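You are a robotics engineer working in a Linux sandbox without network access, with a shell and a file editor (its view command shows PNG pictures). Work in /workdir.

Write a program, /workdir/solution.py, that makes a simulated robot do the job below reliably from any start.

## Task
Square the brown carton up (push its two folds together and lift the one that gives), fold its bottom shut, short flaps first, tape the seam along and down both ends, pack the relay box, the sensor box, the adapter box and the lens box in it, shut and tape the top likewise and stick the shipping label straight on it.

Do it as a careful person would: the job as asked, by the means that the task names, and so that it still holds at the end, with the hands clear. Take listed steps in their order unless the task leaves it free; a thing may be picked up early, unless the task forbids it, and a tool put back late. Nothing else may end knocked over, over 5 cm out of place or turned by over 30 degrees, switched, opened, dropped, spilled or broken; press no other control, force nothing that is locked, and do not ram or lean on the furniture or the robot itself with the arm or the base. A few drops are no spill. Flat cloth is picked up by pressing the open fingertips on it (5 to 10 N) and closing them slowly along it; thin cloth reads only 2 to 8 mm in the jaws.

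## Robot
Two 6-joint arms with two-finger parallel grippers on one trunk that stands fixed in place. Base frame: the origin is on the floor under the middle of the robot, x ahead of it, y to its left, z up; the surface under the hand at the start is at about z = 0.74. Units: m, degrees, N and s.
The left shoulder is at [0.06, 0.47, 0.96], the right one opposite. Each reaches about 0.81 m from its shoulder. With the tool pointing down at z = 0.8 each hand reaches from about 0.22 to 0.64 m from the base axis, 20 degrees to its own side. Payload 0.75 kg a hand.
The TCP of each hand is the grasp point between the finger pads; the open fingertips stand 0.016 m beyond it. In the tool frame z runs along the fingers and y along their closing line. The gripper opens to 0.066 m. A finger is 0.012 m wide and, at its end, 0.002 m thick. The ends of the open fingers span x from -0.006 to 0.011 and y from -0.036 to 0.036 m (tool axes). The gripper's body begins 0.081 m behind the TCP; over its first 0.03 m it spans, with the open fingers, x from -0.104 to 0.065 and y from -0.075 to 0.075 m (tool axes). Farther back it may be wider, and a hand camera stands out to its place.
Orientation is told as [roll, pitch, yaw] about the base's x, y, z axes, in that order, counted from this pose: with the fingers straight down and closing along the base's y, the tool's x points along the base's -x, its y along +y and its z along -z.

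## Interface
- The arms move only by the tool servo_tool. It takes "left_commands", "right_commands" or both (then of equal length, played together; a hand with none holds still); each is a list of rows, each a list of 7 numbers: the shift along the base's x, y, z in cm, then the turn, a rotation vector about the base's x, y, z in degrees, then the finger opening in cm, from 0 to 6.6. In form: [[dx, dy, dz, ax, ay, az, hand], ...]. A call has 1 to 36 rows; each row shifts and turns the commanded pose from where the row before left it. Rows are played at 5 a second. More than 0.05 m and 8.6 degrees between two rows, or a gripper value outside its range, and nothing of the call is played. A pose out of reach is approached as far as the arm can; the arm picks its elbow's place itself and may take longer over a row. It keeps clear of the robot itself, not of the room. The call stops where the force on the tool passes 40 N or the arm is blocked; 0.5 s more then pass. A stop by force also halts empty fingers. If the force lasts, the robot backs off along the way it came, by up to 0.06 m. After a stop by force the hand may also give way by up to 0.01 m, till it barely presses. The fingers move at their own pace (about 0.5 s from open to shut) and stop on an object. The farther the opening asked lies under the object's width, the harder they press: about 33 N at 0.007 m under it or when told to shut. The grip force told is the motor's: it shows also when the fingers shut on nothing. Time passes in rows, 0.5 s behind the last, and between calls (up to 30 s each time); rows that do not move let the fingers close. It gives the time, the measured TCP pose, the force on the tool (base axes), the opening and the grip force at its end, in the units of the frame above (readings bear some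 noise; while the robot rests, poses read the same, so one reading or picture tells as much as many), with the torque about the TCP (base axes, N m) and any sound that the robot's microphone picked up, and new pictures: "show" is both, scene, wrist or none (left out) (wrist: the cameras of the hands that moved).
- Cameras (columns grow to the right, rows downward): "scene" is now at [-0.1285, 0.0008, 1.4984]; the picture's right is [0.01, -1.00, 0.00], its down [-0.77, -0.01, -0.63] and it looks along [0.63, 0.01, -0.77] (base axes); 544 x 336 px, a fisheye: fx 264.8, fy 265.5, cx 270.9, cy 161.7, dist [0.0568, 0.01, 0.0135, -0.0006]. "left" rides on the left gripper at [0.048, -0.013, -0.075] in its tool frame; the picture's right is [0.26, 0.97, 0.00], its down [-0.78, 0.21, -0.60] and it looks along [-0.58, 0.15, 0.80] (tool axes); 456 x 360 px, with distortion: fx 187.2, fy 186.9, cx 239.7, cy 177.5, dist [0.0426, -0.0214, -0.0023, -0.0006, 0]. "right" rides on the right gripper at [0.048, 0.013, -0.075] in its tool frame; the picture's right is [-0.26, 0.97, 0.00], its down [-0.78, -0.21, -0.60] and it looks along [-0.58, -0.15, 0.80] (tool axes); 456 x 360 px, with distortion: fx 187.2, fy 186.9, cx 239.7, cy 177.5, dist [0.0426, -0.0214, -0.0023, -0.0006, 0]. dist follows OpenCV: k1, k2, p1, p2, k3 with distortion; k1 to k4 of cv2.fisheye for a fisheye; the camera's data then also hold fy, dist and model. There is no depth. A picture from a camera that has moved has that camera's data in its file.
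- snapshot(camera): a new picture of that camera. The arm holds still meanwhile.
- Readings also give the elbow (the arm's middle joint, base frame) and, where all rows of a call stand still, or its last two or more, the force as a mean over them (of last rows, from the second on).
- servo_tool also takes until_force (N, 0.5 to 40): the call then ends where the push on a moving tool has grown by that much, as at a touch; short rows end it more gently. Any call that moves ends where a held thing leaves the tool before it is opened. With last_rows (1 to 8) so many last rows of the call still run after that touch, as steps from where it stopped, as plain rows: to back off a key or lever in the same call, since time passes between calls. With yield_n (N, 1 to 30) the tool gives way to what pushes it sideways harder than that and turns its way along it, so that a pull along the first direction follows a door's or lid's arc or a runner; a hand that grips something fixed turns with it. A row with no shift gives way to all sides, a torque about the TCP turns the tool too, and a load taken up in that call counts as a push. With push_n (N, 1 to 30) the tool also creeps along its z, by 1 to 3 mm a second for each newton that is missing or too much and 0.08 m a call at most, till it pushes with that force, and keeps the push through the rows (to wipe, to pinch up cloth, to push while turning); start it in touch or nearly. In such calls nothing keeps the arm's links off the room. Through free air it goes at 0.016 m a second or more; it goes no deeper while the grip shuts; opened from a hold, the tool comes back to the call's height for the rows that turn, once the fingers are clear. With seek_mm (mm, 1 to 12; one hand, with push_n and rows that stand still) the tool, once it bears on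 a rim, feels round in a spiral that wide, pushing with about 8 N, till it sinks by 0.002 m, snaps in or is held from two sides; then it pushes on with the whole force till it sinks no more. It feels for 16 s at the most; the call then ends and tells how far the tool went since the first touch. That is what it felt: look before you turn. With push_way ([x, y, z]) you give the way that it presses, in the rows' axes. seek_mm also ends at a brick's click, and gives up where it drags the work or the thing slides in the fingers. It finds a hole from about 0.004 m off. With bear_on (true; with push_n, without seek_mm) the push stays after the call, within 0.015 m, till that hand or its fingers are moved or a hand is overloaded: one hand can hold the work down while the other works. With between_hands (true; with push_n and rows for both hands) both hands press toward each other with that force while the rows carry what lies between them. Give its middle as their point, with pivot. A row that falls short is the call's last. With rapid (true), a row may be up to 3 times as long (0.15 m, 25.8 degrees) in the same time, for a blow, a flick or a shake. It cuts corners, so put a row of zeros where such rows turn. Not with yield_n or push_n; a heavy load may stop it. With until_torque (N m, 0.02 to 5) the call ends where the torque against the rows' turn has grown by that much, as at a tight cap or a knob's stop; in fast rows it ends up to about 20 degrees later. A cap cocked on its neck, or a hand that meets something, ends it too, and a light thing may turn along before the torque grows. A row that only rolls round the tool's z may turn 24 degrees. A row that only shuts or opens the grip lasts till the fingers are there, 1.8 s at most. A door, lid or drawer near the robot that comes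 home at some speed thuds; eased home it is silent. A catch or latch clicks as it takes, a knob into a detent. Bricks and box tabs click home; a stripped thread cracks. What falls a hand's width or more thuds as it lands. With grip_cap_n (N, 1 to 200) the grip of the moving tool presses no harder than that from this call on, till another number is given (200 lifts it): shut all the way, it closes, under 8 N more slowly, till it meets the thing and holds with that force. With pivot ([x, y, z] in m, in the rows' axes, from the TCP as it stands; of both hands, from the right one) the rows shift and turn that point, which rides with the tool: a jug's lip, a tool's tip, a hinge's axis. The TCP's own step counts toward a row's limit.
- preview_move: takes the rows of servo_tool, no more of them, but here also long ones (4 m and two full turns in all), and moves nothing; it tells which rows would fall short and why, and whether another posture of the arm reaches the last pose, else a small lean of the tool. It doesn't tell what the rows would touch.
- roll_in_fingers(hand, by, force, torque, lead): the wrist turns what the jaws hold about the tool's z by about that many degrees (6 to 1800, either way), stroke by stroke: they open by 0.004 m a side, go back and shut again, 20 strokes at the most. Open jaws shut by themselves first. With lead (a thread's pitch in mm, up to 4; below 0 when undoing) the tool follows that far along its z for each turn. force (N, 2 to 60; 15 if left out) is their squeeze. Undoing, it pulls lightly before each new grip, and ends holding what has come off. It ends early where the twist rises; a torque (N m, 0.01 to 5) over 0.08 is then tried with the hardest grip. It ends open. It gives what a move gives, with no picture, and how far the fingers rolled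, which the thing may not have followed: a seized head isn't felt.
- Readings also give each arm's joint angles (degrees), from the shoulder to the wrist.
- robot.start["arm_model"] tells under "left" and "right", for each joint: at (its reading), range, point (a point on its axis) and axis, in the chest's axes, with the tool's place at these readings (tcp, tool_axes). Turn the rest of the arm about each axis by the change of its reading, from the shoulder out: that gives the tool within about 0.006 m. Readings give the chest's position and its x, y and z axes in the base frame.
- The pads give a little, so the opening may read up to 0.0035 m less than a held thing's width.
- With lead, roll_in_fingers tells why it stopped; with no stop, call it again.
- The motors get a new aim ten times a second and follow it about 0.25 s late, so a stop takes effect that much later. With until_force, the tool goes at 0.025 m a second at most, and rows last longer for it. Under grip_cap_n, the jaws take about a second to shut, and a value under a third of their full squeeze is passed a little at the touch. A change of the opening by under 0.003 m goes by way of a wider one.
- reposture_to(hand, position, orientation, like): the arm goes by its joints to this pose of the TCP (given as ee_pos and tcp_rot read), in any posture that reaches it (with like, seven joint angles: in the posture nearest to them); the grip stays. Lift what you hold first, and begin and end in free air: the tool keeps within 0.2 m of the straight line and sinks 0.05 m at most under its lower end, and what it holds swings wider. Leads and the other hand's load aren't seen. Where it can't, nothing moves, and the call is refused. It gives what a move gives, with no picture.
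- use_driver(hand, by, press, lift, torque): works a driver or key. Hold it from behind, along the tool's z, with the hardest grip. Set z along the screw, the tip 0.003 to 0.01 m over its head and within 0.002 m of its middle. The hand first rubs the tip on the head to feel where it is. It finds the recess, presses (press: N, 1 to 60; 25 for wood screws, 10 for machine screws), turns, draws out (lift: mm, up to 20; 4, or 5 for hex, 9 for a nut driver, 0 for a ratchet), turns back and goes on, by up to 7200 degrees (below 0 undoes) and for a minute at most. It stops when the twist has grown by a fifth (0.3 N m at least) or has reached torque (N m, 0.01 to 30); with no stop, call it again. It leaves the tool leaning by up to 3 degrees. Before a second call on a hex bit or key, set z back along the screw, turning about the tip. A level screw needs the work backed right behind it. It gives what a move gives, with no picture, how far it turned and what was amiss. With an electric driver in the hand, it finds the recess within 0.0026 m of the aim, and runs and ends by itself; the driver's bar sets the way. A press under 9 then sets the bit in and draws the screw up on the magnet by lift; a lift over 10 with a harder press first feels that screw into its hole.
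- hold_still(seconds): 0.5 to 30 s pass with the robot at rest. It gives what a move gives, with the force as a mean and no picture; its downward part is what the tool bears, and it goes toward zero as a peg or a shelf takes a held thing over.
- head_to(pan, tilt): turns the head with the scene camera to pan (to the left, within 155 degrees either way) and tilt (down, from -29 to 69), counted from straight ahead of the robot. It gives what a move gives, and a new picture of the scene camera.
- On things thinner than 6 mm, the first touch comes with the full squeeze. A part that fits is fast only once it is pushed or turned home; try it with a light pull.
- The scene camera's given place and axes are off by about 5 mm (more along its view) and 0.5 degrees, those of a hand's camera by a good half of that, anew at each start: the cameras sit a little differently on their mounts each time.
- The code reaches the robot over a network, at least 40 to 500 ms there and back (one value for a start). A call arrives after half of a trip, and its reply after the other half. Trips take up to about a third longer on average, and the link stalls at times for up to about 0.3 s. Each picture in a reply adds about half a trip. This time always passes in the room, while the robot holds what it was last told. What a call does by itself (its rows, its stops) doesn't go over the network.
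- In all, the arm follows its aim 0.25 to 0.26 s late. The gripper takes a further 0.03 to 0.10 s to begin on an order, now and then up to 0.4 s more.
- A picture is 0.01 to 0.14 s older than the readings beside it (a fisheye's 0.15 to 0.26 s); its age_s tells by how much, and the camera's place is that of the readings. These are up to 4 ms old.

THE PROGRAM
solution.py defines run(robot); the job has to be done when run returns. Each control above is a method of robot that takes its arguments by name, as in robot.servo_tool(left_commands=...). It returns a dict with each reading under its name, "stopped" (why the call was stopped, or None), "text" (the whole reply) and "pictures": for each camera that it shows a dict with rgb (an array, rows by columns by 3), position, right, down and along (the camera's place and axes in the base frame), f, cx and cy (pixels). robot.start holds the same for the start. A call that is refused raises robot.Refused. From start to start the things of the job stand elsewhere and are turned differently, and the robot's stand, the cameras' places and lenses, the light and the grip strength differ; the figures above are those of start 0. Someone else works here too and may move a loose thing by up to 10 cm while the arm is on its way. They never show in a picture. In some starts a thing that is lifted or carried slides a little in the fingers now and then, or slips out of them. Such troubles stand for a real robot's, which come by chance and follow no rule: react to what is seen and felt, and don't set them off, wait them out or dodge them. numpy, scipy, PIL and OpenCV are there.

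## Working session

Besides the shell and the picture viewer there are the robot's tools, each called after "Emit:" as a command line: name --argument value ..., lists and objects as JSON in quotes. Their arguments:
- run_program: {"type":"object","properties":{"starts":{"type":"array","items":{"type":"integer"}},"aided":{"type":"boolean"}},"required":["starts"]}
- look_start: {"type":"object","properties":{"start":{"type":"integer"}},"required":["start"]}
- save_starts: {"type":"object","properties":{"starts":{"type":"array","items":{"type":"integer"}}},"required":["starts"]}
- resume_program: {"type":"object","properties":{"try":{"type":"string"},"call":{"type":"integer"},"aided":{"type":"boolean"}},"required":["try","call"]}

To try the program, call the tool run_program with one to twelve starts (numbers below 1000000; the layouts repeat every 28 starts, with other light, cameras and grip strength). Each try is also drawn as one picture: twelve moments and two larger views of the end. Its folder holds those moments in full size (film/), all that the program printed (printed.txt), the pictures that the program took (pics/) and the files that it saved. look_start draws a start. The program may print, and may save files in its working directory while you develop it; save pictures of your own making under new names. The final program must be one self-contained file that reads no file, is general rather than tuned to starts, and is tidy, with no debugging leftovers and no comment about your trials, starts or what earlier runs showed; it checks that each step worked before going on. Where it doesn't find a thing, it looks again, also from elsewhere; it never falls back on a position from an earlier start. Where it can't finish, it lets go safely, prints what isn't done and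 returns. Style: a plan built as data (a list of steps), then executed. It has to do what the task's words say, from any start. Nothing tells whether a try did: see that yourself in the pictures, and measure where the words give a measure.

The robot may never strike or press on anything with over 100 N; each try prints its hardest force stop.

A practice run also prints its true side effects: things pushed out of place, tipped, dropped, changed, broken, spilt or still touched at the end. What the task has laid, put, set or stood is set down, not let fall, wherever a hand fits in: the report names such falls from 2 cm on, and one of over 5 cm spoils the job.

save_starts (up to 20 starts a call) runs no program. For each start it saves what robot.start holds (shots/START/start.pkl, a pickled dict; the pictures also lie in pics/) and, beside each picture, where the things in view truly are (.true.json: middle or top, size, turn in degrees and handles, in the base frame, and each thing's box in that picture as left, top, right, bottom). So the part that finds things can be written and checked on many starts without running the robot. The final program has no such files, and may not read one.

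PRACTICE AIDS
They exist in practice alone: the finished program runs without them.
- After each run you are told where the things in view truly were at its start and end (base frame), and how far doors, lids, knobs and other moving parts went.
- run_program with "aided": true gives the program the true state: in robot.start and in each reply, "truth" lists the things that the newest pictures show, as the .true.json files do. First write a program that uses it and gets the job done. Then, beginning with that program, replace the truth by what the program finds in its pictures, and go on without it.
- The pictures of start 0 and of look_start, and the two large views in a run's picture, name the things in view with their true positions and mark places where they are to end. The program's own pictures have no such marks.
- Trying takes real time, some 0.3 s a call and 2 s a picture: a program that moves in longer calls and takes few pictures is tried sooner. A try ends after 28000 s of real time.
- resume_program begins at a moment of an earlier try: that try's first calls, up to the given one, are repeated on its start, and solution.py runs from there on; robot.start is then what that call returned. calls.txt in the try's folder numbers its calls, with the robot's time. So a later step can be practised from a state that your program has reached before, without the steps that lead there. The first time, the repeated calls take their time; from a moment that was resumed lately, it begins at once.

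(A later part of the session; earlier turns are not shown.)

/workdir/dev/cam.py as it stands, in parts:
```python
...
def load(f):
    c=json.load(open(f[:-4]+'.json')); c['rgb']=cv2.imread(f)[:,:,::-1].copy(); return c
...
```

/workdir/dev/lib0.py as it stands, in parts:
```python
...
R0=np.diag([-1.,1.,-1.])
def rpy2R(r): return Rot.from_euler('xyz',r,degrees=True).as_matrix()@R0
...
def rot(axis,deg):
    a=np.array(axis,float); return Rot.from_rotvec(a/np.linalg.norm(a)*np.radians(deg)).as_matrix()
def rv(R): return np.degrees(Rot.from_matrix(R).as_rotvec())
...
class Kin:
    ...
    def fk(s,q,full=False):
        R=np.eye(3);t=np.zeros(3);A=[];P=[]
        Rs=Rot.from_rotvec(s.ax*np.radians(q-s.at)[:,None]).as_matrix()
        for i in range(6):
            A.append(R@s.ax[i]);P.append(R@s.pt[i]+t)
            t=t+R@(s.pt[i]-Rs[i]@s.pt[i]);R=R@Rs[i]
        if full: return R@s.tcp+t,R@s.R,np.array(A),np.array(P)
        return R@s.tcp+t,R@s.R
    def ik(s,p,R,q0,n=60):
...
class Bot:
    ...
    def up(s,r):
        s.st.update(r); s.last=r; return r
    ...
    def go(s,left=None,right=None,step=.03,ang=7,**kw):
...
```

View /workdir/view/a.png

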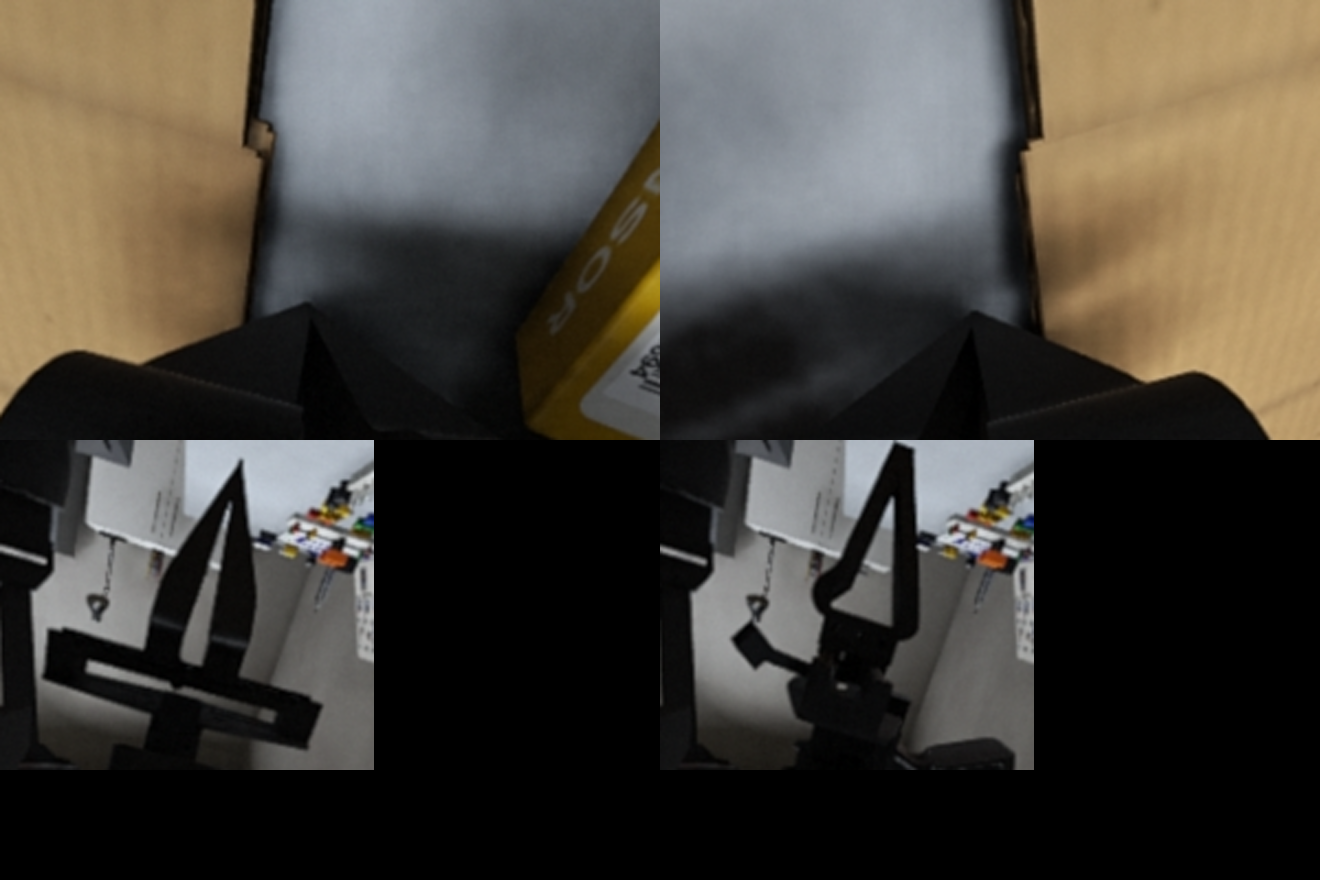

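```bash
cd /workdir; cat > dev/e4.py <<'E'
def run(robot):
    b=Bot(robot); rng=np.random.default_rng(1); log=[]
    def rec(tag):
        log.append(dict(tag=tag,cmd=dict(b.cmd),st={k:v for k,v in b.st.items() if k not in('pictures','text','truth')}))
    rec('start')
    for i in range(22):
        W={}
        for h,s in(('left',1),('right',-1)):
            p=np.array([rng.uniform(.28,.5),s*rng.uniform(.14,.3),rng.uniform(.9,1.05)])
            a=rng.uniform(0,60);az=rng.uniform(20,80)
            R=rot([0,0,1],-s*az)@rot([0,1,0],-a)@rot([0,0,1],rng.uniform(-50,50))@R0
            W[h]=[(p,R)]
        b.go(**W);rec('big')
        for k in range(3):
            b.go(**{h:[(b.cmd[h][0]+rng.normal(0,.012,3),rot(rng.normal(size=3),rng.uniform(0,4))@b.cmd[h][1])] for h in W},step=.03 if k else .004);rec('small')
        if i%5==0:
            b.up(robot.hold_still(seconds=2));rec('hold')
    pickle.dump(log,open('log.pkl','wb'))
E
cat dev/lib0.py dev/e4.py > solution.py
```

```text
(no output)
```

Emit:
run_program --starts '[18,3]'

```text
start 18: the program ran to its end; ended at 145 s after 93 calls; force stops 0; side effects: none; picture: runs/007_start18/film.png
truly, at the start (base frame, m): brown carton middle [0.41, 0.03, 0.742], turned -90.0 degrees; relay box middle [0.47, 0.22, 0.755], turned 3.0 degrees; brown carton inside top [0.365, 0.03, 0.818], turned -90.0 degrees; sensor box middle [0.335, 0.22, 0.756], turned -2.0 degrees; adapter box middle [0.605, 0.08, 0.757], turned -86.0 degrees; lens box middle [0.595, 0.21, 0.762], turned -5.0 degrees; shipping label middle [0.635, -0.115, 0.815], turned -90.0 degrees; brown carton back bottom flap middle [0.321, -0.12, 0.751], turned to 0.0 degrees (shut 90.0, open 0.0); brown carton back wall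 middle [0.41, -0.12, 0.751], turned to 178.0 degrees (shut 90.0, open 0.0); brown carton front bottom flap middle [0.321, 0.03, 0.742], turned to 0.0 degrees (shut 90.0, open 0.0); brown carton back top flap middle [0.499, -0.12, 0.751], turned to 0.0 degrees (shut 90.0, open 0.0); brown carton left bottom flap middle [0.325, 0.06, 0.748], turned to 0.0 degrees (shut 90.0, open 0.0); brown carton left wall middle [0.41, 0.06, 0.748], turned to 2.0 degrees (shut 90.0, open 0.0); brown carton front top flap middle [0.499, 0.03, 0.742], turned to 0.0 degrees (shut 90.0, open 0.0); red tape gun middle [0.459, -0.313, 0.769], turned 5.0 degrees; brown carton left top flap middle [0.495, 0.06, 0.748], turned to 0.0 degrees (shut 90.0, open 0.0)
truly, at the end (base frame, m): brown carton middle [0.41, 0.03, 0.742], turned -90.0 degrees; relay box middle [0.47, 0.22, 0.755], turned 3.0 degrees; brown carton inside top [0.365, 0.03, 0.818], turned -90.0 degrees; sensor box middle [0.335, 0.22, 0.756], turned -2.0 degrees; adapter box middle [0.605, 0.08, 0.757], turned -86.0 degrees; lens box middle [0.595, 0.21, 0.762], turned -5.0 degrees; shipping label middle [0.635, -0.115, 0.815], turned -90.0 degrees; brown carton back bottom flap middle [0.321, -0.12, 0.751], turned to 0.0 degrees (shut 90.0, open 0.0); brown carton left bottom flap middle [0.325, 0.06, 0.748], turned to 0.0 degrees (shut 90.0, open 0.0); brown carton left wall middle [0.41, 0.06, 0.748], turned to 2.0 degrees (shut 90.0, open 0.0); brown carton front bottom flap middle [0.321, 0.03, 0.742], turned to 0.0 degrees (shut 90.0, open 0.0); brown carton back wall middle [0.41, -0.12, 0.751], turned to 178.0 degrees (shut 90.0, open 0.0); brown carton left top flap middle [0.495, 0.06, 0.748], turned to 0.0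 degrees (shut 90.0, open 0.0); red tape gun middle [0.459, -0.313, 0.769], turned 5.0 degrees; brown carton front top flap middle [0.499, 0.03, 0.742], turned to 0.0 degrees (shut 90.0, open 0.0); brown carton back top flap middle [0.499, -0.12, 0.751], turned to 0.0 degrees (shut 90.0, open 0.0)
truly, parts that move: brown carton back bottom flap turns from 90 (shut) to 0 (open) degrees: 0 at the start, 0 to 0 on the way, 0 at the end; brown carton back wall turns from 90 (shut) to 0 (open) degrees: 178 at the start, 178 to 178 on the way, 178 at the end; brown carton front bottom flap turns from 90 (shut) to 0 (open) degrees: 0 at the start, 0 to 0 on the way, 0 at the end; brown carton back top flap turns from 90 (shut) to 0 (open) degrees: 0 at the start, 0 to 0 on the way, 0 at the end; brown carton left bottom flap turns from 90 (shut) to 0 (open) degrees: 0 at the start, 0 to 0 on the way, 0 at the end; brown carton left wall turns from 90 (shut) to 0 (open) degrees: 2 at the start, 2 to 2 on the way, 2 at the end; brown carton front top flap turns from 90 (shut) to 0 (open) degrees: 0 at the start, 0 to 0 on the way, 0 at the end; brown carton left top flap turns from 90 (shut) to 0 (open) degrees: 0 at the start, 0 to 0 on the way, 0 at the end

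start 3: the program ran to its end; ended at 147 s after 93 calls; force stops 0; side effects: none; picture: runs/007_start3/film.png
truly, at the start (base frame, m): relay box middle [0.492, 0.213, 0.755], turned 8.0 degrees; brown carton inside top [0.391, 0.017, 0.818], turned -84.0 degrees; sensor box middle [0.328, 0.209, 0.756], turned 31.0 degrees; adapter box middle [0.617, 0.133, 0.757], turned -72.0 degrees; lens box middle [0.599, 0.224, 0.762], turned 1.0 degrees; shipping label middle [0.63, -0.112, 0.815], turned -79.0 degrees; brown carton back bottom flap middle [0.362, -0.137, 0.751], turned to 0.0 degrees (shut 90.0, open 0.0); brown carton front bottom flap middle [0.347, 0.012, 0.742], turned to 0.0 degrees (shut 90.0, open 0.0); brown carton left bottom flap middle [0.348, 0.043, 0.748], turned to 0.0 degrees (shut 90.0, open 0.0); brown carton back wall middle [0.45, -0.128, 0.751], turned to 178.0 degrees (shut 90.0, open 0.0); brown carton left wall middle [0.432, 0.051, 0.748], turned to 2.0 degrees (shut 90.0, open 0.0); brown carton left top flap middle [0.517, 0.059, 0.748], turned to 0.0 degrees (shut 90.0, open 0.0); brown carton back top flap middle [0.538, -0.12, 0.751], turned to 0.0 degrees (shut 90.0, open 0.0); brown carton front top flap middle [0.524, 0.03, 0.742], turned to 0.0 degrees (shut 90.0, open 0.0); red tape gun middle [0.479, -0.299, 0.769], turned 9.0 degrees
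truly, at the end (base frame, m): relay box middle [0.492, 0.213, 0.755], turned 8.0 degrees; brown carton inside top [0.391, 0.017, 0.818], turned -84.0 degrees; sensor box middle [0.328, 0.209, 0.756], turned 31.0 degrees; adapter box middle [0.617, 0.133, 0.757], turned -72.0 degrees; lens box middle [0.599, 0.224, 0.762], turned 1.0 degrees; shipping label middle [0.63, -0.112, 0.815], turned -79.0 degrees; brown carton back bottom flap middle [0.362, -0.137, 0.751], turned to 0.0 degrees (shut 90.0, open 0.0); brown carton left bottom flap middle [0.348, 0.043, 0.748], turned to 0.0 degrees (shut 90.0, open 0.0); brown carton left wall middle [0.432, 0.051, 0.748], turned to 2.0 degrees (shut 90.0, open 0.0); brown carton front bottom flap middle [0.347, 0.012, 0.742], turned to 0.0 degrees (shut 90.0, open 0.0); brown carton back wall middle [0.45, -0.128, 0.751], turned to 178.0 degrees (shut 90.0, open 0.0); brown carton left top flap middle [0.517, 0.059, 0.748], turned to 0.0 degrees (shut 90.0, open 0.0); red tape gun middle [0.479, -0.299, 0.769], turned 9.0 degrees; brown carton back top flap middle [0.538, -0.12, 0.751], turned to 0.0 degrees (shut 90.0, open 0.0)
truly, parts that move: brown carton back bottom flap turns from 90 (shut) to 0 (open) degrees: 0 at the start, 0 to 0 on the way, 0 at the end; brown carton front bottom flap turns from 90 (shut) to 0 (open) degrees: 0 at the start, 0 to 0 on the way, 0 at the end; brown carton left bottom flap turns from 90 (shut) to 0 (open) degrees: 0 at the start, 0 to 0 on the way, 0 at the end; brown carton back wall turns from 90 (shut) to 0 (open) degrees: 178 at the start, 178 to 178 on the way, 178 at the end; brown carton left wall turns from 90 (shut) to 0 (open) degrees: 2 at the start, 2 to 2 on the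 way, 2 at the end; brown carton left top flap turns from 90 (shut) to 0 (open) degrees: 0 at the start, 0 to 0 on the way, 0 at the end; brown carton back top flap turns from 90 (shut) to 0 (open) degrees: 0 at the start, 0 to 0 on the way, 0 at the end; brown carton front top flap turns from 90 (shut) to 0 (open) degrees: 0 at the start, 0 to 0 on the way, 0 at the end
```

```bash
cd /workdir; cat > dev/id1.py <<'E'
import sys,glob;sys.path.insert(0,'dev')
from lib0 import *
for d in sorted(glob.glob('runs/*/log.pkl'))[-2:]:
  log=pickle.load(open(d,'rb'));st=log[0]['st']
  for h in('left','right'):
    K=Kin(st['arm_model'][h],np.array(st['chest position']));E=[];T=[];D=[];tags=[];qp=None;fe=[];Q=[]
    for l in log:
        s=l['st'];q=np.array(s[h+'_joint angles'])[[0,1,3,4,5,6]]
        p,R=np.array(s[h+'_ee_pos']),rpy2R(s[h+'_tcp_rot'])
        fe.append(np.linalg.norm(K.fk(q)[0]-p))
        qm,_=K.ik(p,R,q);qc,_=K.ik(*l['cmd'][h],q)
        pp,RR_,A,P=K.fk(qm,True);J=np.vstack([np.cross(A,pp-P).T,A.T])
        T.append(J.T@np.r_[s[h+'_wrist_force'],s[h+'_ft_torque']]);E.append(qm-qc);D.append(qc-(qc if qp is None else qp));qp=qc;tags.append(l['tag']);Q.append(qm)
    E,T,D,Q=map(np.array,(E,T,D,Q));tags=np.array(tags)
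    print(d,h,'fk err',np.max(fe))
    for j in range(6):
        X=np.c_[E[:,j],np.ones(len(E))];c=np.linalg.lstsq(X,T[:,j],rcond=None)[0]
        up=D[:,j]>3;dn=D[:,j]<-3
        print(j,f'kp {c[0]:.3f} Nm/deg off {c[1]:.2f} res {np.std(T[:,j]-X@c):.2f}; err up {E[up,j].mean():.2f}+-{E[up,j].std():.2f} dn {E[dn,j].mean():.2f}+-{E[dn,j].std():.2f}; T up {T[up,j].mean():.2f} dn {T[dn,j].mean():.2f}')
    k=np.where(tags=='hold')[0];print(' hold drift',np.abs(E[k]-E[k-1]).max(0))
    if h=='right':
        for i in range(1,22): print('  ',tags[i],np.round(D[i],1),np.round(E[i],2),np.round(T[i],1))
  break
E
python3 dev/id1.py
```

```text
runs/007_start18/log.pkl left fk err 0.0009711689061482957
0 kp 0.561 Nm/deg off 0.23 res 0.48; err up -0.66+-0.34 dn -0.36+-0.31; T up -0.10 dn 0.06
1 kp 0.255 Nm/deg off 0.56 res 1.30; err up -0.79+-0.26 dn 0.77+-0.87; T up 0.79 dn 0.39
2 kp 4.233 Nm/deg off 1.03 res 1.79; err up -0.81+-0.41 dn 0.42+-0.45; T up -3.32 dn 3.96
3 kp -0.012 Nm/deg off 0.01 res 0.24; err up -1.14+-2.44 dn 0.84+-1.02; T up 0.22 dn -0.08
4 kp -1.159 Nm/deg off 0.99 res 1.59; err up 0.30+-0.65 dn 1.00+-0.63; T up 1.09 dn -0.36
5 kp -0.006 Nm/deg off -0.01 res 0.05; err up -0.89+-0.93 dn 0.29+-2.31; T up 0.02 dn -0.02
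 hold drift [0.2344 0.2452 0.3351 1.0116 0.2453 0.5011]
runs/007_start18/log.pkl right fk err 0.000810626071181037
0 kp 0.355 Nm/deg off 0.32 res 0.66; err up -0.96+-0.42 dn -0.50+-0.31; T up -0.45 dn 0.49
1 kp 0.190 Nm/deg off 0.57 res 1.23; err up -0.71+-0.59 dn 0.90+-0.68; T up 1.22 dn 0.91
2 kp 2.324 Nm/deg off 1.50 res 3.00; err up -1.01+-0.67 dn 0.26+-0.74; T up -3.10 dn 4.35
3 kp 0.009 Nm/deg off -0.04 res 0.29; err up 1.22+-2.42 dn 2.79+-1.81; T up 0.08 dn -0.04
4 kp -0.245 Nm/deg off 0.53 res 1.92; err up 1.34+-1.18 dn 1.66+-1.27; T up 0.95 dn -0.78
5 kp -0.003 Nm/deg off -0.01 res 0.05; err up -2.41+-1.78 dn -1.39+-2.57; T up 0.01 dn -0.01
 hold drift [0.065  0.0978 0.2777 0.0528 0.2217 0.1077]
   big [-19.8   3.3   3.8   0.8  -9.4 -88.8] [-0.49  0.16 -0.91  1.1   1.99 -0.45] [ 0.1  1.4  5.1 -0.1  3.5  0. ]
   small [-0.4 -0.4  1.3  1.5 -0.8  1.9] [-0.44  0.63 -1.7   1.2   2.05 -1.02] [ 0.  -1.9 -2.8  0.  -1.2 -0. ]
   small [ 0.   4.1 -8.2 -2.   2.4 -0. ] [-0.5  -0.19 -0.25  1.46  1.28 -0.64] [ 0.3  2.   5.3  0.1  3.4 -0. ]
   small [ 1.1 -0.8 -0.7 -0.2  0.9  0.6] [-0.88  0.76 -0.35  1.36  1.19 -1.01] [-0.6  2.9  4.6 -0.3  2.3 -0. ]
   hold [ 0.  0. -0. -0.  0.  0.] [-0.82  0.81 -0.63  1.35  1.41 -0.94] [ 0.1  2.2  3.3  0.   1.6 -0. ]
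   big [ 19.9 -60.1  80.7 -33.7 -62.5 104.2] [-1.12 -0.1  -0.77  3.33  0.49 -3.94] [-0.1 -0.1 -3.9 -0.3 -1.5  0. ]
   small [ 0.1  0.8 -1.7 -4.4  0.6  2.5] [-0.84 -0.91  0.34  2.71 -0.16 -3.38] [-1.   1.6  3.5  0.2  1.3  0.1]
   small [ 0.5  0.3 -1.1  0.7  0.4  0.4] [-0.96 -1.16  0.37  2.65 -0.16 -3.14] [-1.3  1.2  3.6  0.2  1.6  0. ]
   small [-2.9  0.2 -1.2  3.8 -1.6 -1.5] [-0.44 -1.41  0.39  2.11  0.3  -2.83] [ 0.4  0.5  3.6  0.3  1.6 -0.1]
   big [ -4.1  16.1  -4.9  33.4  -2.4 -80.5] [-0.89 -1.51  0.6   4.59  0.82 -4.79] [ 0.7  0.8  4.   0.1  1.7 -0. ]
   small [-2.4  1.  -0.8  2.3  2.4 -2.3] [-0.95 -1.34  0.25  3.92  1.11 -4.36] [ 0.7  0.4  3.   0.1  1.3 -0. ]
   small [-2.7  1.9 -0.7  4.6 -3.  -5.8] [-1.1  -1.3   0.18  4.51  2.19 -4.99] [ 0.1  0.8  4.1 -0.2  2.1 -0. ]
   small [-4.7  1.2 -2.3  5.1  2.9 -9.9] [-0.97 -1.28  0.4   4.4   1.38 -4.81] [ 0.6  1.   4.2 -0.2  1.8 -0.1]
   big [ -3.6   5.2 -10.8  -2.9  21.2  53.2] [-0.28 -1.56  0.82  0.68  0.21 -1.38] [ 0.6  1.1  4.4 -0.2  2.1 -0.1]
   small [-1.8 -4.4 -1.7 -0.   4.  -0. ] [-0.17  0.63  0.58  0.84  0.19 -0.91] [ 0.3  2.9  2.8 -0.1  0.3 -0. ]
   small [ 3.8 -2.4  2.4 -0.8 -1.8  1.5] [-0.48  0.47 -0.36  0.67  0.58 -0.36] [-0.4 -0.  -3.7  0.1 -2.  -0. ]
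   small [ 2.9  0.1  1.7 -4.2 -3.3  4.9] [-0.47  0.32 -0.32  0.83  0.66 -0.75] [-0.6 -0.2 -4.4 -0.  -2.3  0. ]
   big [ 10.5  24.1 -16.4  -8.    9.5 -16.9] [-0.44 -1.63  1.37  0.87 -0.28 -0.62] [-0.3  1.4  5.2  0.1  2.6  0.1]
   small [-1.5 -2.7  1.8 -0.9  0.6 -1.3] [-0.36  0.87 -0.08  1.51  0.02 -1.13] [ 0.4  0.1 -4.4  0.2 -3.   0.1]
   small [-0.7 -0.6  1.2 -0.5 -1.8 -1.4] [-0.12  0.8  -0.03  1.08  0.64 -0.6 ] [ 0.5 -0.2 -4.5  0.2 -2.6  0.1]
   small [ 1.2 -0.   3.7  0.2 -4.  -2.1] [-0.72  0.44  0.27  1.32  0.31 -1.31] [ 0.1 -0.1 -4.4 -0.2 -2.4 -0. ]
```

```bash
cd /workdir
cat > dev/id1.py <<'E'
import sys,glob;sys.path.insert(0,'dev')
from lib0 import *
for d in sorted(glob.glob('runs/007*/log.pkl')):
  log=pickle.load(open(d,'rb'));st=log[0]['st']
  for h in('left','right'):
    E=np.array([np.r_[(np.array(l['st'][h+'_ee_pos'])-l['cmd'][h][0])*1000,rv(rpy2R(l['st'][h+'_tcp_rot'])@l['cmd'][h][1].T)] for l in log])
    print(d,h,st[h+'_ee_pos'],st[h+'_tcp_rot'])
    for k in range(1,len(E)-10,19): print('  ',np.round(E[k:k+19].mean(0),1),np.round(E[k:k+19].std(0),1))
E
python3 dev/id1.py
```

```text
runs/007_start18/log.pkl left [0.473, 0.3685, 0.993] [0.3, 0.7, -0.1]
   [-0.2  1.6  1.4 -0.2  0.4 -0.3] [2.5 2.  4.8 0.4 0.7 0.3]
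   [-0.6  2.4 -0.8 -0.   0.5 -0.3] [1.7 2.  3.8 0.4 0.4 0.3]
   [ 0.1  2.  -1.   0.1  0.6 -0. ] [2.6 1.1 3.8 0.5 0.9 0.2]
   [ 0.1  1.3  0.8 -0.   0.5 -0.2] [2.3 1.8 5.  0.3 0.8 0.4]
   [ 1.   2.2 -2.2  0.   0.9 -0.3] [2.  1.6 5.4 0.4 0.6 0.2]
runs/007_start18/log.pkl right [0.3383, -0.1038, 1.0299] [-0.6, 0.5, 0.1]
   [-1.8 -2.4  1.1  0.3  0.8  0.3] [1.9 1.6 3.9 0.3 0.7 0.4]
   [-1.8 -1.4 -0.4 -0.2  1.6  0.6] [2.  1.8 5.8 0.5 0.3 0.4]
   [-1.5 -2.2 -2.4  0.1  1.   0.6] [1.9 1.6 6.2 0.7 1.  0.5]
   [-2.  -2.2 -0.2 -0.2  1.5  0.9] [2.4 1.7 7.1 0.5 1.2 0.4]
   [-1.6 -0.6  0.8 -0.1  1.7  0.5] [2.6 1.8 4.3 0.6 0.8 0.5]
runs/007_start3/log.pkl left [0.313, 0.1668, 1.0692] [0.5, 0.4, 0.0]
   [-14.7 -20.   24.9   5.7   8.5   6.8] [1.9 2.4 3.6 3.  1.7 1. ]
   [-14.7 -18.9  22.7   4.8   7.3   8.1] [1.4 2.3 3.5 2.3 3.  1.7]
   [-13.7 -19.6  24.2   4.4   8.4   6.3] [2.3 1.6 4.4 3.4 3.8 1.9]
   [-14.2 -20.4  23.4   4.4   8.4   5.3] [2.3 2.  5.2 4.  3.7 3.6]
   [-12.8 -19.5  22.7   4.9   9.1   6.2] [2.1 2.1 4.6 2.8 3.  2.4]
runs/007_start3/log.pkl right [0.2723, -0.1001, 1.0582] [-0.4, 0.3, 0.0]
   [-2.  -1.6 -0.1  0.2  0.9  0.3] [2.  1.9 3.5 0.3 0.6 0.3]
   [-1.9 -1.4 -2.4 -0.5  1.6  0.5] [1.6 1.5 5.5 0.5 0.3 0.3]
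   [-2.2 -1.8 -3.6  0.   1.   0.6] [2.1 1.5 5.4 0.6 0.9 0.4]
   [-1.8 -1.2 -1.8 -0.3  1.5  0.8] [2.4 1.8 6.6 0.5 1.  0.4]
   [-2.  -0.2 -0.9 -0.3  1.7  0.5] [2.4 1.6 4.8 0.6 0.9 0.5]
```

```bash
cd /workdir; cat > dev/id1.py <<'E'
import sys,glob;sys.path.insert(0,'dev')
from lib0 import *
from scipy.optimize import least_squares
for d,h in [('runs/007_start18/log.pkl','left'),('runs/007_start18/log.pkl','right'),('runs/007_start3/log.pkl','right')]:
    log=pickle.load(open(d,'rb'));st=log[0]['st']
    K=Kin(st['arm_model'][h],np.array(st['chest position']))
    Q=np.array([np.array(l['st'][h+'_joint angles'])[[0,1,3,4,5,6]] for l in log])
    path=[];idx=[];Js=[];q=Q[0];prev=log[0]['cmd'][h];lev=[];FT=[]
    for i,l in enumerate(log):
        p1,R1=l['cmd'][h];a=rv(R1@prev[1].T);n=8 if l['tag']=='big' else 1
        for k in range(1,n+1):
            q,_=K.ik(prev[0]+(p1-prev[0])*k/n,Rot.from_rotvec(a*k/n,degrees=True).as_matrix()@prev[1],Q[i] if k==n else Q[i-1]+(Q[i]-Q[i-1])*k/n);path.append(q)
        idx.append(len(path)-1);prev=(p1,R1)
        pp,R_,A,P=K.fk(q,True);J=np.vstack([np.cross(A,pp-P).T,A.T]);Js.append(np.linalg.pinv(J,1e-3))
        com=pp-R_[:,2]*.11
        lev.append(np.cross(A,com-P)[:,2]);FT.append(np.cross(A,pp-P)@l['st'][h+'_wrist_force'])
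    path=np.array(path);Js=np.array(Js);lev=np.array(lev);FT=np.array(FT)
    w=np.array([1,1,1,.3,1,.3])
    def model(x):
        y=path[0].copy();Y=[]
        for c in path: y=np.clip(y,c-x[:6],c+x[:6]);Y.append(y)
        off=np.degrees(Js@np.r_[x[6:9]/1000,np.radians(x[9:12])])
        return np.array(Y)[idx]+off+lev*x[12:18],off
    r=least_squares(lambda x:np.r_[((model(x)[0]-Q)*w)[1:].ravel(),x[12:]*.01],np.r_[[.5]*6,[0]*12],loss='soft_l1',f_scale=.2)
    Y,off=model(r.x)
    print(h,'dead',np.round(r.x[:6],2),'off',np.round(r.x[6:12],1),'grav',np.round(r.x[12:],1),'res',np.round((Y-Q)[1:].std(0),2))
    E=Q-path[idx]-off
    for j in range(3):
        X=np.c_[E[1:,j],lev[1:,j],np.ones(len(E)-1)];c=np.linalg.lstsq(X,FT[1:,j],rcond=None)[0];print('   ',j,np.round(c,2),np.std(FT[1:,j]-X@c).round(2))
    if h=='left':
        for i in range(1,26): print('  ',log[i]['tag'][:3],np.round(path[idx[i]]-path[idx[i]-1],1)[[0,1,2,4]],np.round(E[i],2)[[0,1,2,4]],np.round(FT[i],1)[[0,1,2]],np.round(lev[i],2)[[1,2,4]])
E
python3 dev/id1.py
```

```text
left dead [0.11 0.89 0.56 0.23 0.27 0.1 ] off [ 2.3  0.8  7.2 -0.6 -0.5 -0.2] grav [ 0.  -1.9 -1.5  7.6 -4.9  0.3] res [0.27 0.26 0.32 0.77 0.5  0.79]
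    0 [ 0.59  0.   -0.07] 0.52
    1 [ 0.24 -4.57 -1.24] 1.42
    2 [  5.11 -24.17  -9.26] 1.47
   big [-0.2  2.3  5.3 10.8] [ 0.17 -0.19  0.    0.06] [ 0.3 -2.3 -3. ] [-0.29 -0.26  0.06]
   sma [ 1.4 -0.2  1.6 -0. ] [-0.12  0.07  0.01  0.28] [-0.8 -1.4 -2.1] [-0.28 -0.25  0.07]
   sma [ 0.  -0.8 -1.8 -2.6] [0.02 0.84 1.17 0.48] [-0.7  2.3  3.2] [-0.28 -0.26  0.06]
   sma [ 2.4 -0.8  3.1  2.7] [-0.24  1.24 -0.14 -0.09] [-0.7  0.7 -2.4] [-0.27 -0.25  0.06]
   hol [0. 0. 0. 0.] [0.06 1.04 0.16 0.21] [-1.   0.9 -1.2] [-0.27 -0.25  0.06]
   big [ 1.  -2.7 -1.7  3.6] [-0.4   0.68  0.78  0.78] [-0.1  2.8  3.4] [-0.22 -0.36 -0.05]
   sma [-4.2  1.8  2.3  0.9] [ 0.01 -0.19 -0.2   0.63] [ 0.4 -1.4 -2.2] [-0.22 -0.35 -0.04]
   sma [-2.4  4.   1.9 -2.2] [ 0.11 -0.43 -0.11  0.69] [-0.3 -1.5 -2.5] [-0.22 -0.33 -0.03]
   sma [ 7.1  5.3 -2.4 -8.2] [-0.28 -0.37  1.18  0.84] [0.2 0.7 3.5] [-0.25 -0.33 -0.03]
   big [ 0.4  4.5 -4.6  4.8] [-0.05 -0.19  1.17 -0.51] [0.3 1.9 4.8] [-0.37 -0.28 -0.02]
   sma [-0.1  7.5 -4.1 -2.6] [ 0.16 -0.25  1.52 -0.48] [0.6 1.1 4.1] [-0.4  -0.27 -0.02]
   sma [ 0.7  1.  -0.4 -1.2] [-0.03 -0.17  1.31 -0.13] [0.3 0.4 3.3] [-0.4  -0.27 -0.02]
   sma [ 1.2  0.4 -2.7  1. ] [ 0.01 -0.14  1.44 -0.47] [-0.1  1.2  4.5] [-0.41 -0.28 -0.02]
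   big [-0.9 -1.  -2.6  4.3] [ 0.07  1.6   1.3  -0.34] [0.1 3.1 2.9] [-0.37 -0.31 -0.01]
   sma [-0.4 -4.5  6.8 -3.1] [ 0.02  1.71 -0.07  0.4 ] [-0.6 -0.6 -4.1] [-0.35 -0.31 -0.01]
   sma [ 1.8 -2.6  3.9 -1.3] [-0.24  1.54 -0.07  0.25] [-1.3 -0.5 -4.3] [-0.34 -0.31 -0.01]
   sma [ 1.6 -2.9  4.6 -3.2] [-0.35  1.46 -0.12  0.27] [-0.9 -0.7 -4.4] [-0.32 -0.31 -0.02]
   big [-0.1  0.2  3.4 -5.1] [ 0.52  0.83 -0.    0.41] [ 0.3 -0.5 -3.8] [-0.25 -0.29 -0.04]
   sma [ 3.4 -1.8  0.6  1.2] [0.33 0.69 0.25 0.06] [-0.  -0.6 -3.9] [-0.25 -0.3  -0.04]
   sma [ 4.2 -0.1 -4.1  3.7] [ 0.38  0.56  1.28 -0.19] [-0.5  2.6  3.5] [-0.26 -0.31 -0.04]
   sma [ 2.1 -2.3  0.8  1.8] [0.19 0.99 0.4  0.09] [-0.5  0.9 -0.7] [-0.25 -0.31 -0.04]
   big [ 0.2  2.4 -4.5  1.5] [-0.41 -0.22  0.98  0.06] [-0.9  1.3  4.5] [-0.38 -0.34 -0.04]
   sma [ 1.  -0.4 -0.7  1.3] [-0.42  0.26  0.89 -0.1 ] [-0.9  2.1  4.2] [-0.38 -0.34 -0.04]
   sma [ 1.4  2.5 -4.8  4.8] [-0.33 -0.16  1.03 -0.15] [-0.9  1.2  4.6] [-0.39 -0.34 -0.04]
   sma [-1.5 -1.   1.9 -1.1] [-0.06  1.09 -0.08  0.16] [ 1.4 -1.2 -4.1] [-0.39 -0.34 -0.04]
right dead [0.16 1.07 0.54 0.19 0.24 0.2 ] off [ 0.3 -0.7 12.7  0.8  0.   0.9] grav [ -0.   -3.3  -2.5 -11.5  12.8   0.4] res [0.3  0.41 0.56 1.23 0.8  1.21]
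    0 [0.59 0.   0.06] 0.71
    1 [ 0.1  -3.52 -0.72] 1.41
    2 [ 3.76 53.65 14.4 ] 2.6
right dead [0.13 1.01 0.51 0.24 0.24 0.18] off [ 1.5  0.6 10.2  0.7  0.1  0.8] grav [-0.  -2.3 -3.2 -9.4  7.1  0.5] res [0.3  0.45 0.63 1.01 0.82 1.02]
    0 [0.22 0.   0.06] 0.65
    1 [ 0.18 -2.54 -0.47] 1.27
    2 [ 2.78 35.72  8.74] 2.75
```

```bash
cd /workdir; cat > dev/id1.py <<'E'
import sys,glob;sys.path.insert(0,'dev')
from lib0 import *
from scipy.optimize import least_squares
for d,h in [('runs/007_start18/log.pkl','left'),('runs/007_start18/log.pkl','right'),('runs/007_start3/log.pkl','right')]:
    log=pickle.load(open(d,'rb'));st=log[0]['st']
    K=Kin(st['arm_model'][h],np.array(st['chest position']))
    Q=np.array([np.array(l['st'][h+'_joint angles'])[[0,1,3,4,5,6]] for l in log])
    path=[];idx=[];Js=[];q=Q[0];prev=log[0]['cmd'][h];lev=[];FT=[];Rs=[];JJ=[];W=[];pl=[]
    for i,l in enumerate(log):
        p1,R1=l['cmd'][h];a=rv(R1@prev[1].T);n=8 if l['tag']=='big' else 1
        for k in range(1,n+1):
            q,_=K.ik(prev[0]+(p1-prev[0])*k/n,Rot.from_rotvec(a*k/n,degrees=True).as_matrix()@prev[1],Q[i] if k==n else Q[i-1]+(Q[i]-Q[i-1])*k/n);path.append(q)
            pp,R_,A,P=K.fk(q,True);pl.append(np.cross(A,pp-R_[:,2]*.11-P)[:,2])
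        idx.append(len(path)-1);prev=(p1,R1)
        J=np.vstack([np.cross(A,pp-P).T,A.T]);Js.append(np.linalg.pinv(J,1e-3));Rs.append(R_);JJ.append(J)
        lev.append(pl[-1]);W.append(np.r_[l['st'][h+'_wrist_force'],l['st'][h+'_ft_torque']])
    path,Js,lev,Rs,JJ,W,pl=map(np.array,(path,Js,lev,Rs,JJ,W,pl))
    w=np.array([1,1,1,.3,1,.3])
    def model(x):
        y=path[0].copy();Y=[]
        for c,l in zip(path,pl):
            dd=x[:6]+np.abs(l)*x[18:24];y=np.clip(y,c-dd,c+dd);Y.append(y)
        off=np.degrees(np.einsum('nij,nj->ni',Js,np.c_[np.tile(x[6:9]/1000,(len(Js),1)),Rs@np.radians(x[9:12])]))
        return np.array(Y)[idx]+off+lev*x[12:18],off
    r=least_squares(lambda x:np.r_[((model(x)[0]-Q)*w)[1:].ravel(),x[12:]*.03],np.r_[[.5]*6,[0]*18],loss='soft_l1',f_scale=.2)
    Y,off=model(r.x)
    print(h,'dead',np.round(r.x[:6],2),np.round(r.x[18:],2),'off',np.round(r.x[6:12],1),'grav',np.round(r.x[12:18],1),'res',np.round((Y-Q)[1:].std(0),2))
    E=Q-path[idx]-off
    e=np.einsum('nij,nj->ni',JJ,np.radians(Y-Q))[1:,:3];print('   pos res mm',(e.std(0)*1000).round(1))
    # wrench = pinv(J^T) diag(k) E  (force part only)
    B=np.array([np.linalg.pinv(J[:3].T)*E[i] for i,J in enumerate(JJ)])[1:].reshape(-1,6);k=np.linalg.lstsq(B,W[1:,:3].ravel(),rcond=None)[0];print('   k3',k.round(2),np.std(B@k-W[1:,:3].ravel()),W[1:,:3].std())
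    B=np.array([np.linalg.pinv(J.T,1e-2)*E[i] for i,J in enumerate(JJ)])[1:,:3].reshape(-1,6);k=np.linalg.lstsq(B,W[1:,:3].ravel(),rcond=None)[0];print('   k6',k.round(2),np.std(B@k-W[1:,:3].ravel()))
E
python3 dev/id1.py
```

```text
left dead [0.12 0.16 0.52 0.15 0.22 0.18] [-0.    1.91  0.07  1.07 -0.36  0.  ] off [ 2.   0.7  8.2  0.3 -0.9  0.1] grav [-0.  -2.4 -1.6  0.2  1.2  0. ] res [0.14 0.15 0.2  0.55 0.26 0.53]
   pos res mm [0.8 0.7 1. ]
   k3 [   2.17    1.6     4.35    4.18    0.38 2941.12] 3.4684217131427446 6.348664427345972
   k6 [ 0.65  1.68  2.35  0.08 -0.38 -0.05] 2.5213615900005624
right dead [0.19 0.2  0.8  0.11 0.33 0.18] [ 0.    2.27 -0.88  0.68 -0.54 -0.01] off [-0.3 -1.4  9.6 -1.  -0.8 -0.1] grav [-0.  -3.1 -1.3 -0.6  2.5 -0. ] res [0.2  0.17 0.24 0.45 0.23 0.54]
   pos res mm [0.9 0.9 1.1]
   k3 [    2.21     1.33     5.14     1.94     0.99 -1690.65] 3.4687706073245894 6.879227221600062
   k6 [ 1.3   1.45  2.61  0.55 -0.66 -0.5 ] 2.9247739344842096
right dead [0.15 0.05 0.57 0.2  0.34 0.2 ] [ 0.    2.46 -0.38 -0.21 -0.52  0.  ] off [-0.2 -0.7  7.6 -1.  -0.6 -0.1] grav [-0.  -2.7 -1.6  1.3  0.3  0. ] res [0.23 0.25 0.36 0.52 0.3  0.59]
   pos res mm [1.2 1.  1.6]
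   k3 [   0.57    1.35    3.88    1.83    1.08 5323.51] 4.081484801744719 6.419480195458357
   k6 [ 0.8   1.43  1.8   0.57 -0.25 -0.54] 3.917140474143695
```

```bash
cd /workdir
cat > dev/core.py <<'E'
import numpy as np
import cv2
from scipy.spatial.transform import Rotation

X, Y, Z = np.eye(3)
HANDS = ("left", "right")
SIDE = {"left": 1.0, "right": -1.0}
DOWN = np.diag([-1.0, 1.0, -1.0])
TIP = np.array([0.0025, 0.0, 0.016])
OPEN = 0.066


class Trouble(Exception):
    """A step did not give what it should."""


# ---------------------------------------------------------------- geometry

def unit(v):
    v = np.asarray(v, float)
    return v / np.linalg.norm(v)


def rot(axis, degrees):
    return Rotation.from_rotvec(unit(axis) * np.radians(degrees)).as_matrix()


def rotvec(R):
    return np.degrees(Rotation.from_matrix(R).as_rotvec())


def from_rotvec(v):
    return Rotation.from_rotvec(np.radians(v)).as_matrix()


def axes(z, x=None, y=None):
    """The rotation with this z whose x, or y, lies nearest to the one given."""
    z = unit(z)
    if x is None:
        x = np.cross(y, z)
    x = unit(x - np.dot(x, z) * z)
    return np.column_stack([x, np.cross(z, x), z])


def pose(p=(0, 0, 0), R=np.eye(3)):
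    T = np.eye(4)
    T[:3, :3], T[:3, 3] = R, p
    return T


def inv(T):
    return pose(-T[:3, :3].T @ T[:3, 3], T[:3, :3].T)


def at(T, points):
    return np.asarray(points, float) @ T[:3, :3].T + T[:3, 3]


def shifted(T, by):
    return pose(T[:3, 3] + by, T[:3, :3])


def turned(T, point, axis, degrees):
    R = rot(axis, degrees)
    return pose(point + R @ (T[:3, 3] - point), R @ T[:3, :3])


def between(A, B, s):
    R = from_rotvec(s * rotvec(B[:3, :3] @ A[:3, :3].T)) @ A[:3, :3]
    return pose(A[:3, 3] + s * (B[:3, 3] - A[:3, 3]), R)


def apart(A, B):
    return np.linalg.norm(B[:3, 3] - A[:3, 3]), np.linalg.norm(rotvec(B[:3, :3] @ A[:3, :3].T))


# ---------------------------------------------------------------- the arms

class Arm:
    """Kinematics of one arm. All poses are those of the point between the fingertips."""

    JOINTS = [0, 1, 3, 4, 5, 6]
    PLAY = np.array([0.15, 0.15, 0.55, 0.2, 0.25, 0.18])
    PLAY_PER_LEVER = np.array([0, 2.2, 0, 0, 0, 0])
    SAG_PER_LEVER = np.array([0, 2.7, 1.5, 0, 0, 0])

    def __init__(self, name, start):
        model, chest = start["arm_model"][name], np.array(start["chest position"])
        self.name = name
        self.zero = np.array(model["at"])[self.JOINTS]
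        self.range = np.array(model["range"])[self.JOINTS]
        self.points = np.array(model["point"])[self.JOINTS] + chest
        self.axes = np.array([unit(model["axis"][j]) for j in self.JOINTS])
        R = Rotation.from_matrix(np.array(model["tool_axes"]).T).as_matrix()
        self.tool = pose(np.array(model["tcp"]) + chest + R @ TIP, R)
        self.read(start)
        self.grip = min(OPEN, self.gap)
        self.slip = np.zeros(6)
        self.aim = self.q.copy()
        self.command = self.fk(self.lead(self.q))

    def read(self, reply):
        name = self.name
        R = Rotation.from_euler("xyz", reply[name + "_tcp_rot"], degrees=True).as_matrix() @ DOWN
        self.reading = pose(np.array(reply[name + "_ee_pos"]) + R @ TIP, R)
        self.q = self.ik(self.reading, np.array(reply[name + "_joint angles"])[self.JOINTS], 2)[0]
        self.gap = reply[name + "_finger_gap"]
        self.force = np.array(reply[name + "_wrist_force"])

    def chain(self, q):
        turns = from_rotvec(self.axes * (q - self.zero)[:, None])
        T, ways, points = np.eye(4), [], []
        for R, way, point in zip(turns, self.axes, self.points):
            ways.append(T[:3, :3] @ way)
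            points.append(at(T, point))
            T = T @ pose(point - R @ point, R)
        return T @ self.tool, np.array(ways), np.array(points)

    def fk(self, q):
        return self.chain(q)[0]

    def ik(self, T, q, rounds=40):
        """Joint angles for a pose, from q on, and by how much they miss it."""
        for _ in range(rounds):
            now, ways, points = self.chain(q)
            miss = np.r_[T[:3, 3] - now[:3, 3], 0.2 * np.radians(rotvec(T[:3, :3] @ now[:3, :3].T))]
            if np.linalg.norm(miss) < 5e-5:
                break
            J = np.vstack([np.cross(ways, now[:3, 3] - points).T, 0.2 * ways.T])
            step = np.degrees(J.T @ np.linalg.solve(J @ J.T + 5e-5 * np.eye(6), miss))
            step *= min(1.0, 20 / np.abs(step).max())
            q = np.clip(q + step, self.range[:, 0] + 1, self.range[:, 1] - 1)
        return q, np.linalg.norm(miss)

    def levers(self, q):
        """Each joint's lever for the weight of the hand."""
        T, ways, points = self.chain(q)
        return np.cross(ways, at(T, [0, 0, -0.126]) - points)[:, 2]

    def lead(self, q):
        """The angles to ask for so that sag and friction leave the joints at q."""
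        lever = self.levers(q)
        return q + self.SAG_PER_LEVER * lever + self.slip * (self.PLAY + self.PLAY_PER_LEVER * np.abs(lever))

    def row(self, q, grip):
        """The next row for servo_tool, which takes the joints to q."""
        self.slip = np.clip(self.slip + (q - self.aim) / 0.06, -1, 1)
        self.aim, self.grip = q, grip
        old, new = self.command @ pose(-TIP), self.fk(self.lead(q)) @ pose(-TIP)
        far, angle = apart(old, new)
        new = between(old, new, min(1.0, 0.049 / max(far, 1e-9), 8.5 / max(angle, 1e-9)))
        self.command = new @ pose(TIP)
        shift, turn = new[:3, 3] - old[:3, 3], rotvec(new[:3, :3] @ old[:3, :3].T)
        return [float(v) for v in (*(100 * shift), *turn, min(6.6, 100 * grip))]
E
cat > dev/x.py <<'E'

import json,pickle
np.set_printoptions(precision=4,suppress=True,linewidth=200)
STD=('clock','left_','right_','chest','head pan','left joints','right joints','truth')
class Bot:
    def __init__(s,robot):
        s.r=robot;s.st=dict(robot.start);s.n=0
        if 'arm_model' not in s.st: s.st['arm_model']=MODEL
        s.a={h:Arm(h,s.st) for h in HANDS};s.L=s.a['left'];s.R=s.a['right']
        s.goal={h:s.a[h].reading.copy() for h in HANDS}
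    def up(s,r):
        s.n+=1;s.st.update(r)
        for h in HANDS: s.a[h].read(s.st)
        x=[l[:170] for l in r['text'].split('\n') if l and not l.startswith(STD)]
        if x: print('  !',s.n,x)
        return r
    def go(s,*way,step=.03,ang=5.5,**kw):
        """each way point: dict(left=T,right=T,gl=,gr=,n=,step=)"""
        rows={h:[] for h in HANDS};used=set()
        for w in way:
            n=w.get('n',1)
            for h in HANDS:
                if h in w or 'g'+h[0] in w: used.add(h)
                if h in w:
                    d,a=apart(s.goal[h],w[h]);n=max(n,int(np.ceil(max(d/w.get('step',step),a/ang))))
            for h in HANDS:
                A=s.a[h];g=w.get('g'+h[0],A.grip)
                for k in range(1,n+1):
                    if h in w:
                        q,e=A.ik(between(s.goal[h],w[h],k/n),A.aim)
                        if e>.002 or np.abs(q-A.aim).max()>25: print('  IK',h,k,n,round(e,4),np.round(q))
                        rows[h].append(A.row(q,g))
                    else: A.grip=g;rows[h].append([0.]*6+[min(6.6,g*100)])
                if h in w: s.goal[h]=w[h]
        for i in range(0,len(rows['left']),36):
            r=s.up(s.r.servo_tool(**{h+'_commands':rows[h][i:i+36] for h in used},**kw))
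            if r['stopped']:
                for h in used:
                    A=s.a[h];A.command=A.reading.copy();A.aim=A.q.copy();A.slip*=0;s.goal[h]=A.reading.copy()
                break
        return r
    def repo(s,h,T,like=None,g=None):
        A=s.a[h];q,e=A.ik(T,A.aim if like is None else np.array(like,float),100)
        if e>.002: print('  IK repo',h,e,np.round(q))
        A.slip=np.clip((q-A.aim)/.06,-1,1);A.aim=q;C=A.fk(A.lead(q));A.command=C;s.goal[h]=T;C=C@pose(-TIP)
        return s.up(s.r.reposture_to(hand=h,position=list(map(float,C[:3,3])),orientation=list(map(float,Rotation.from_matrix(C[:3,:3]@DOWN).as_euler('xyz',degrees=True))),like=list(map(float,np.insert(q,2,0)))))
    def snap(s,c):
        return s.up(s.r.snapshot(camera=c))['pictures'][c]
    def rep(s,h,tag=''):
        A=s.a[h];T=A.reading;G=s.goal[h]
        f=lambda v,n=0:','.join(f'{x:.{n}f}' for x in v)
        print(f"{tag} #{s.n} {h[0]} {f(T[:3,3]*1000)} d {f((T-G)[:3,3]*1000,1)} r {f(rotvec(T[:3,:3]@G[:3,:3].T),1)} F {f(A.force)} gap {A.gap*1000:.1f} q {f(A.q)}")
    def tr(s,cam='scene',names=None,quiet=False):
        s.snap(cam); T={t['name'].replace('brown carton','c').strip():t for t in s.st.get('truth',[])}
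        out=[]
        for n,t in sorted(T.items()):
            if names is None and (not n.startswith('c') or n=='c inside'): continue
            if names is not None and not any(k==n or (len(k)>1 and k in n) for k in names): continue
            if 'now' in t: out.append(f"{''.join(w[0] for w in n.split()[1:3])}{'F' if 'flap' in n else ''}:{t['now']:.0f}")
            else: out.append(f"{n}:{t.get('centre',t.get('top'))} y{t['yaw']:.0f} t{t.get('tilt')}")
        if not quiet: print(f'   T#{s.n}',' '.join(out))
        return T
    def state(s): return dict(n=s.n,goal=s.goal,arm={h:{k:getattr(A,k) for k in('slip','aim','command','grip')} for h,A in s.a.items()},model=s.st['arm_model'])
CAMP={'left':np.array([.048,-.013,-.075])-TIP,'right':np.array([.048,.013,-.075])-TIP}
def campose(h,eye,look,up,roll=0):
    R=axes(np.array(look,float)-eye,x=-np.array(up,float))@rot(Z,roll)
    return pose(np.array(eye)-R@CAMP[h],R)
def dn(p,roll=0,pitch=0,yaw=0): return pose(p,rot(Z,yaw)@rot(Y,pitch)@rot(X,roll)@DOWN)
E
cat > dev/b.sh <<'E'
cd /workdir; cat dev/core.py dev/x.py "$@" > solution.py; python3 -m py_compile solution.py
E
cat > dev/e5.py <<'E'
def run(robot):
    b=Bot(robot);rng=np.random.default_rng(2);log=[]
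    b.up(robot.head_to(pan=0,tilt=50))
    park={h:dn([.3,SIDE[h]*.36,1.0]) for h in HANDS}
    for h in HANDS: b.repo(h,park[h]);b.rep(h)
    b.snap('scene')
    for h in HANDS:
        s=SIDE[h]
        for eye,roll in [([.36,.05,1.1],0),([.3,.2,1.1],0),([.3,.2,1.1],60),([.3,.2,1.1],-60),([.3,.2,1.1],-120),([.42,.25,1.0],-90),([.42,.25,1.0],0),([.42,.25,1.0],70),([.2,.15,1.0],0),([.2,.15,1.0],-80),([.15,.0,1.05],0),([.5,.2,1.1],0)]:
            T=campose(h,np.array(eye)*[1,s,1],[.41,-.04,.74],[.7,-s*.7,.5],roll*s)
            A=b.a[h];q,e=A.ik(T,A.aim,100)
            if e>.002: print('skip',eye,roll);continue
            try: b.repo(h,T)
            except robot.Refused as e: print(str(e)[:100]);return
            b.go({h:shifted(T,rng.normal(0,.01,3))});b.rep(h);b.snap(h)
            log.append(dict(h=h,n=b.n,q=A.q,slip=A.slip.copy(),T=A.reading))
        b.repo(h,park[h])
    pickle.dump((log,robot.start['arm_model'],robot.start['chest position']),open('log.pkl','wb'))
E
sh dev/b.sh dev/e5.py
```

```text
(no output)
```

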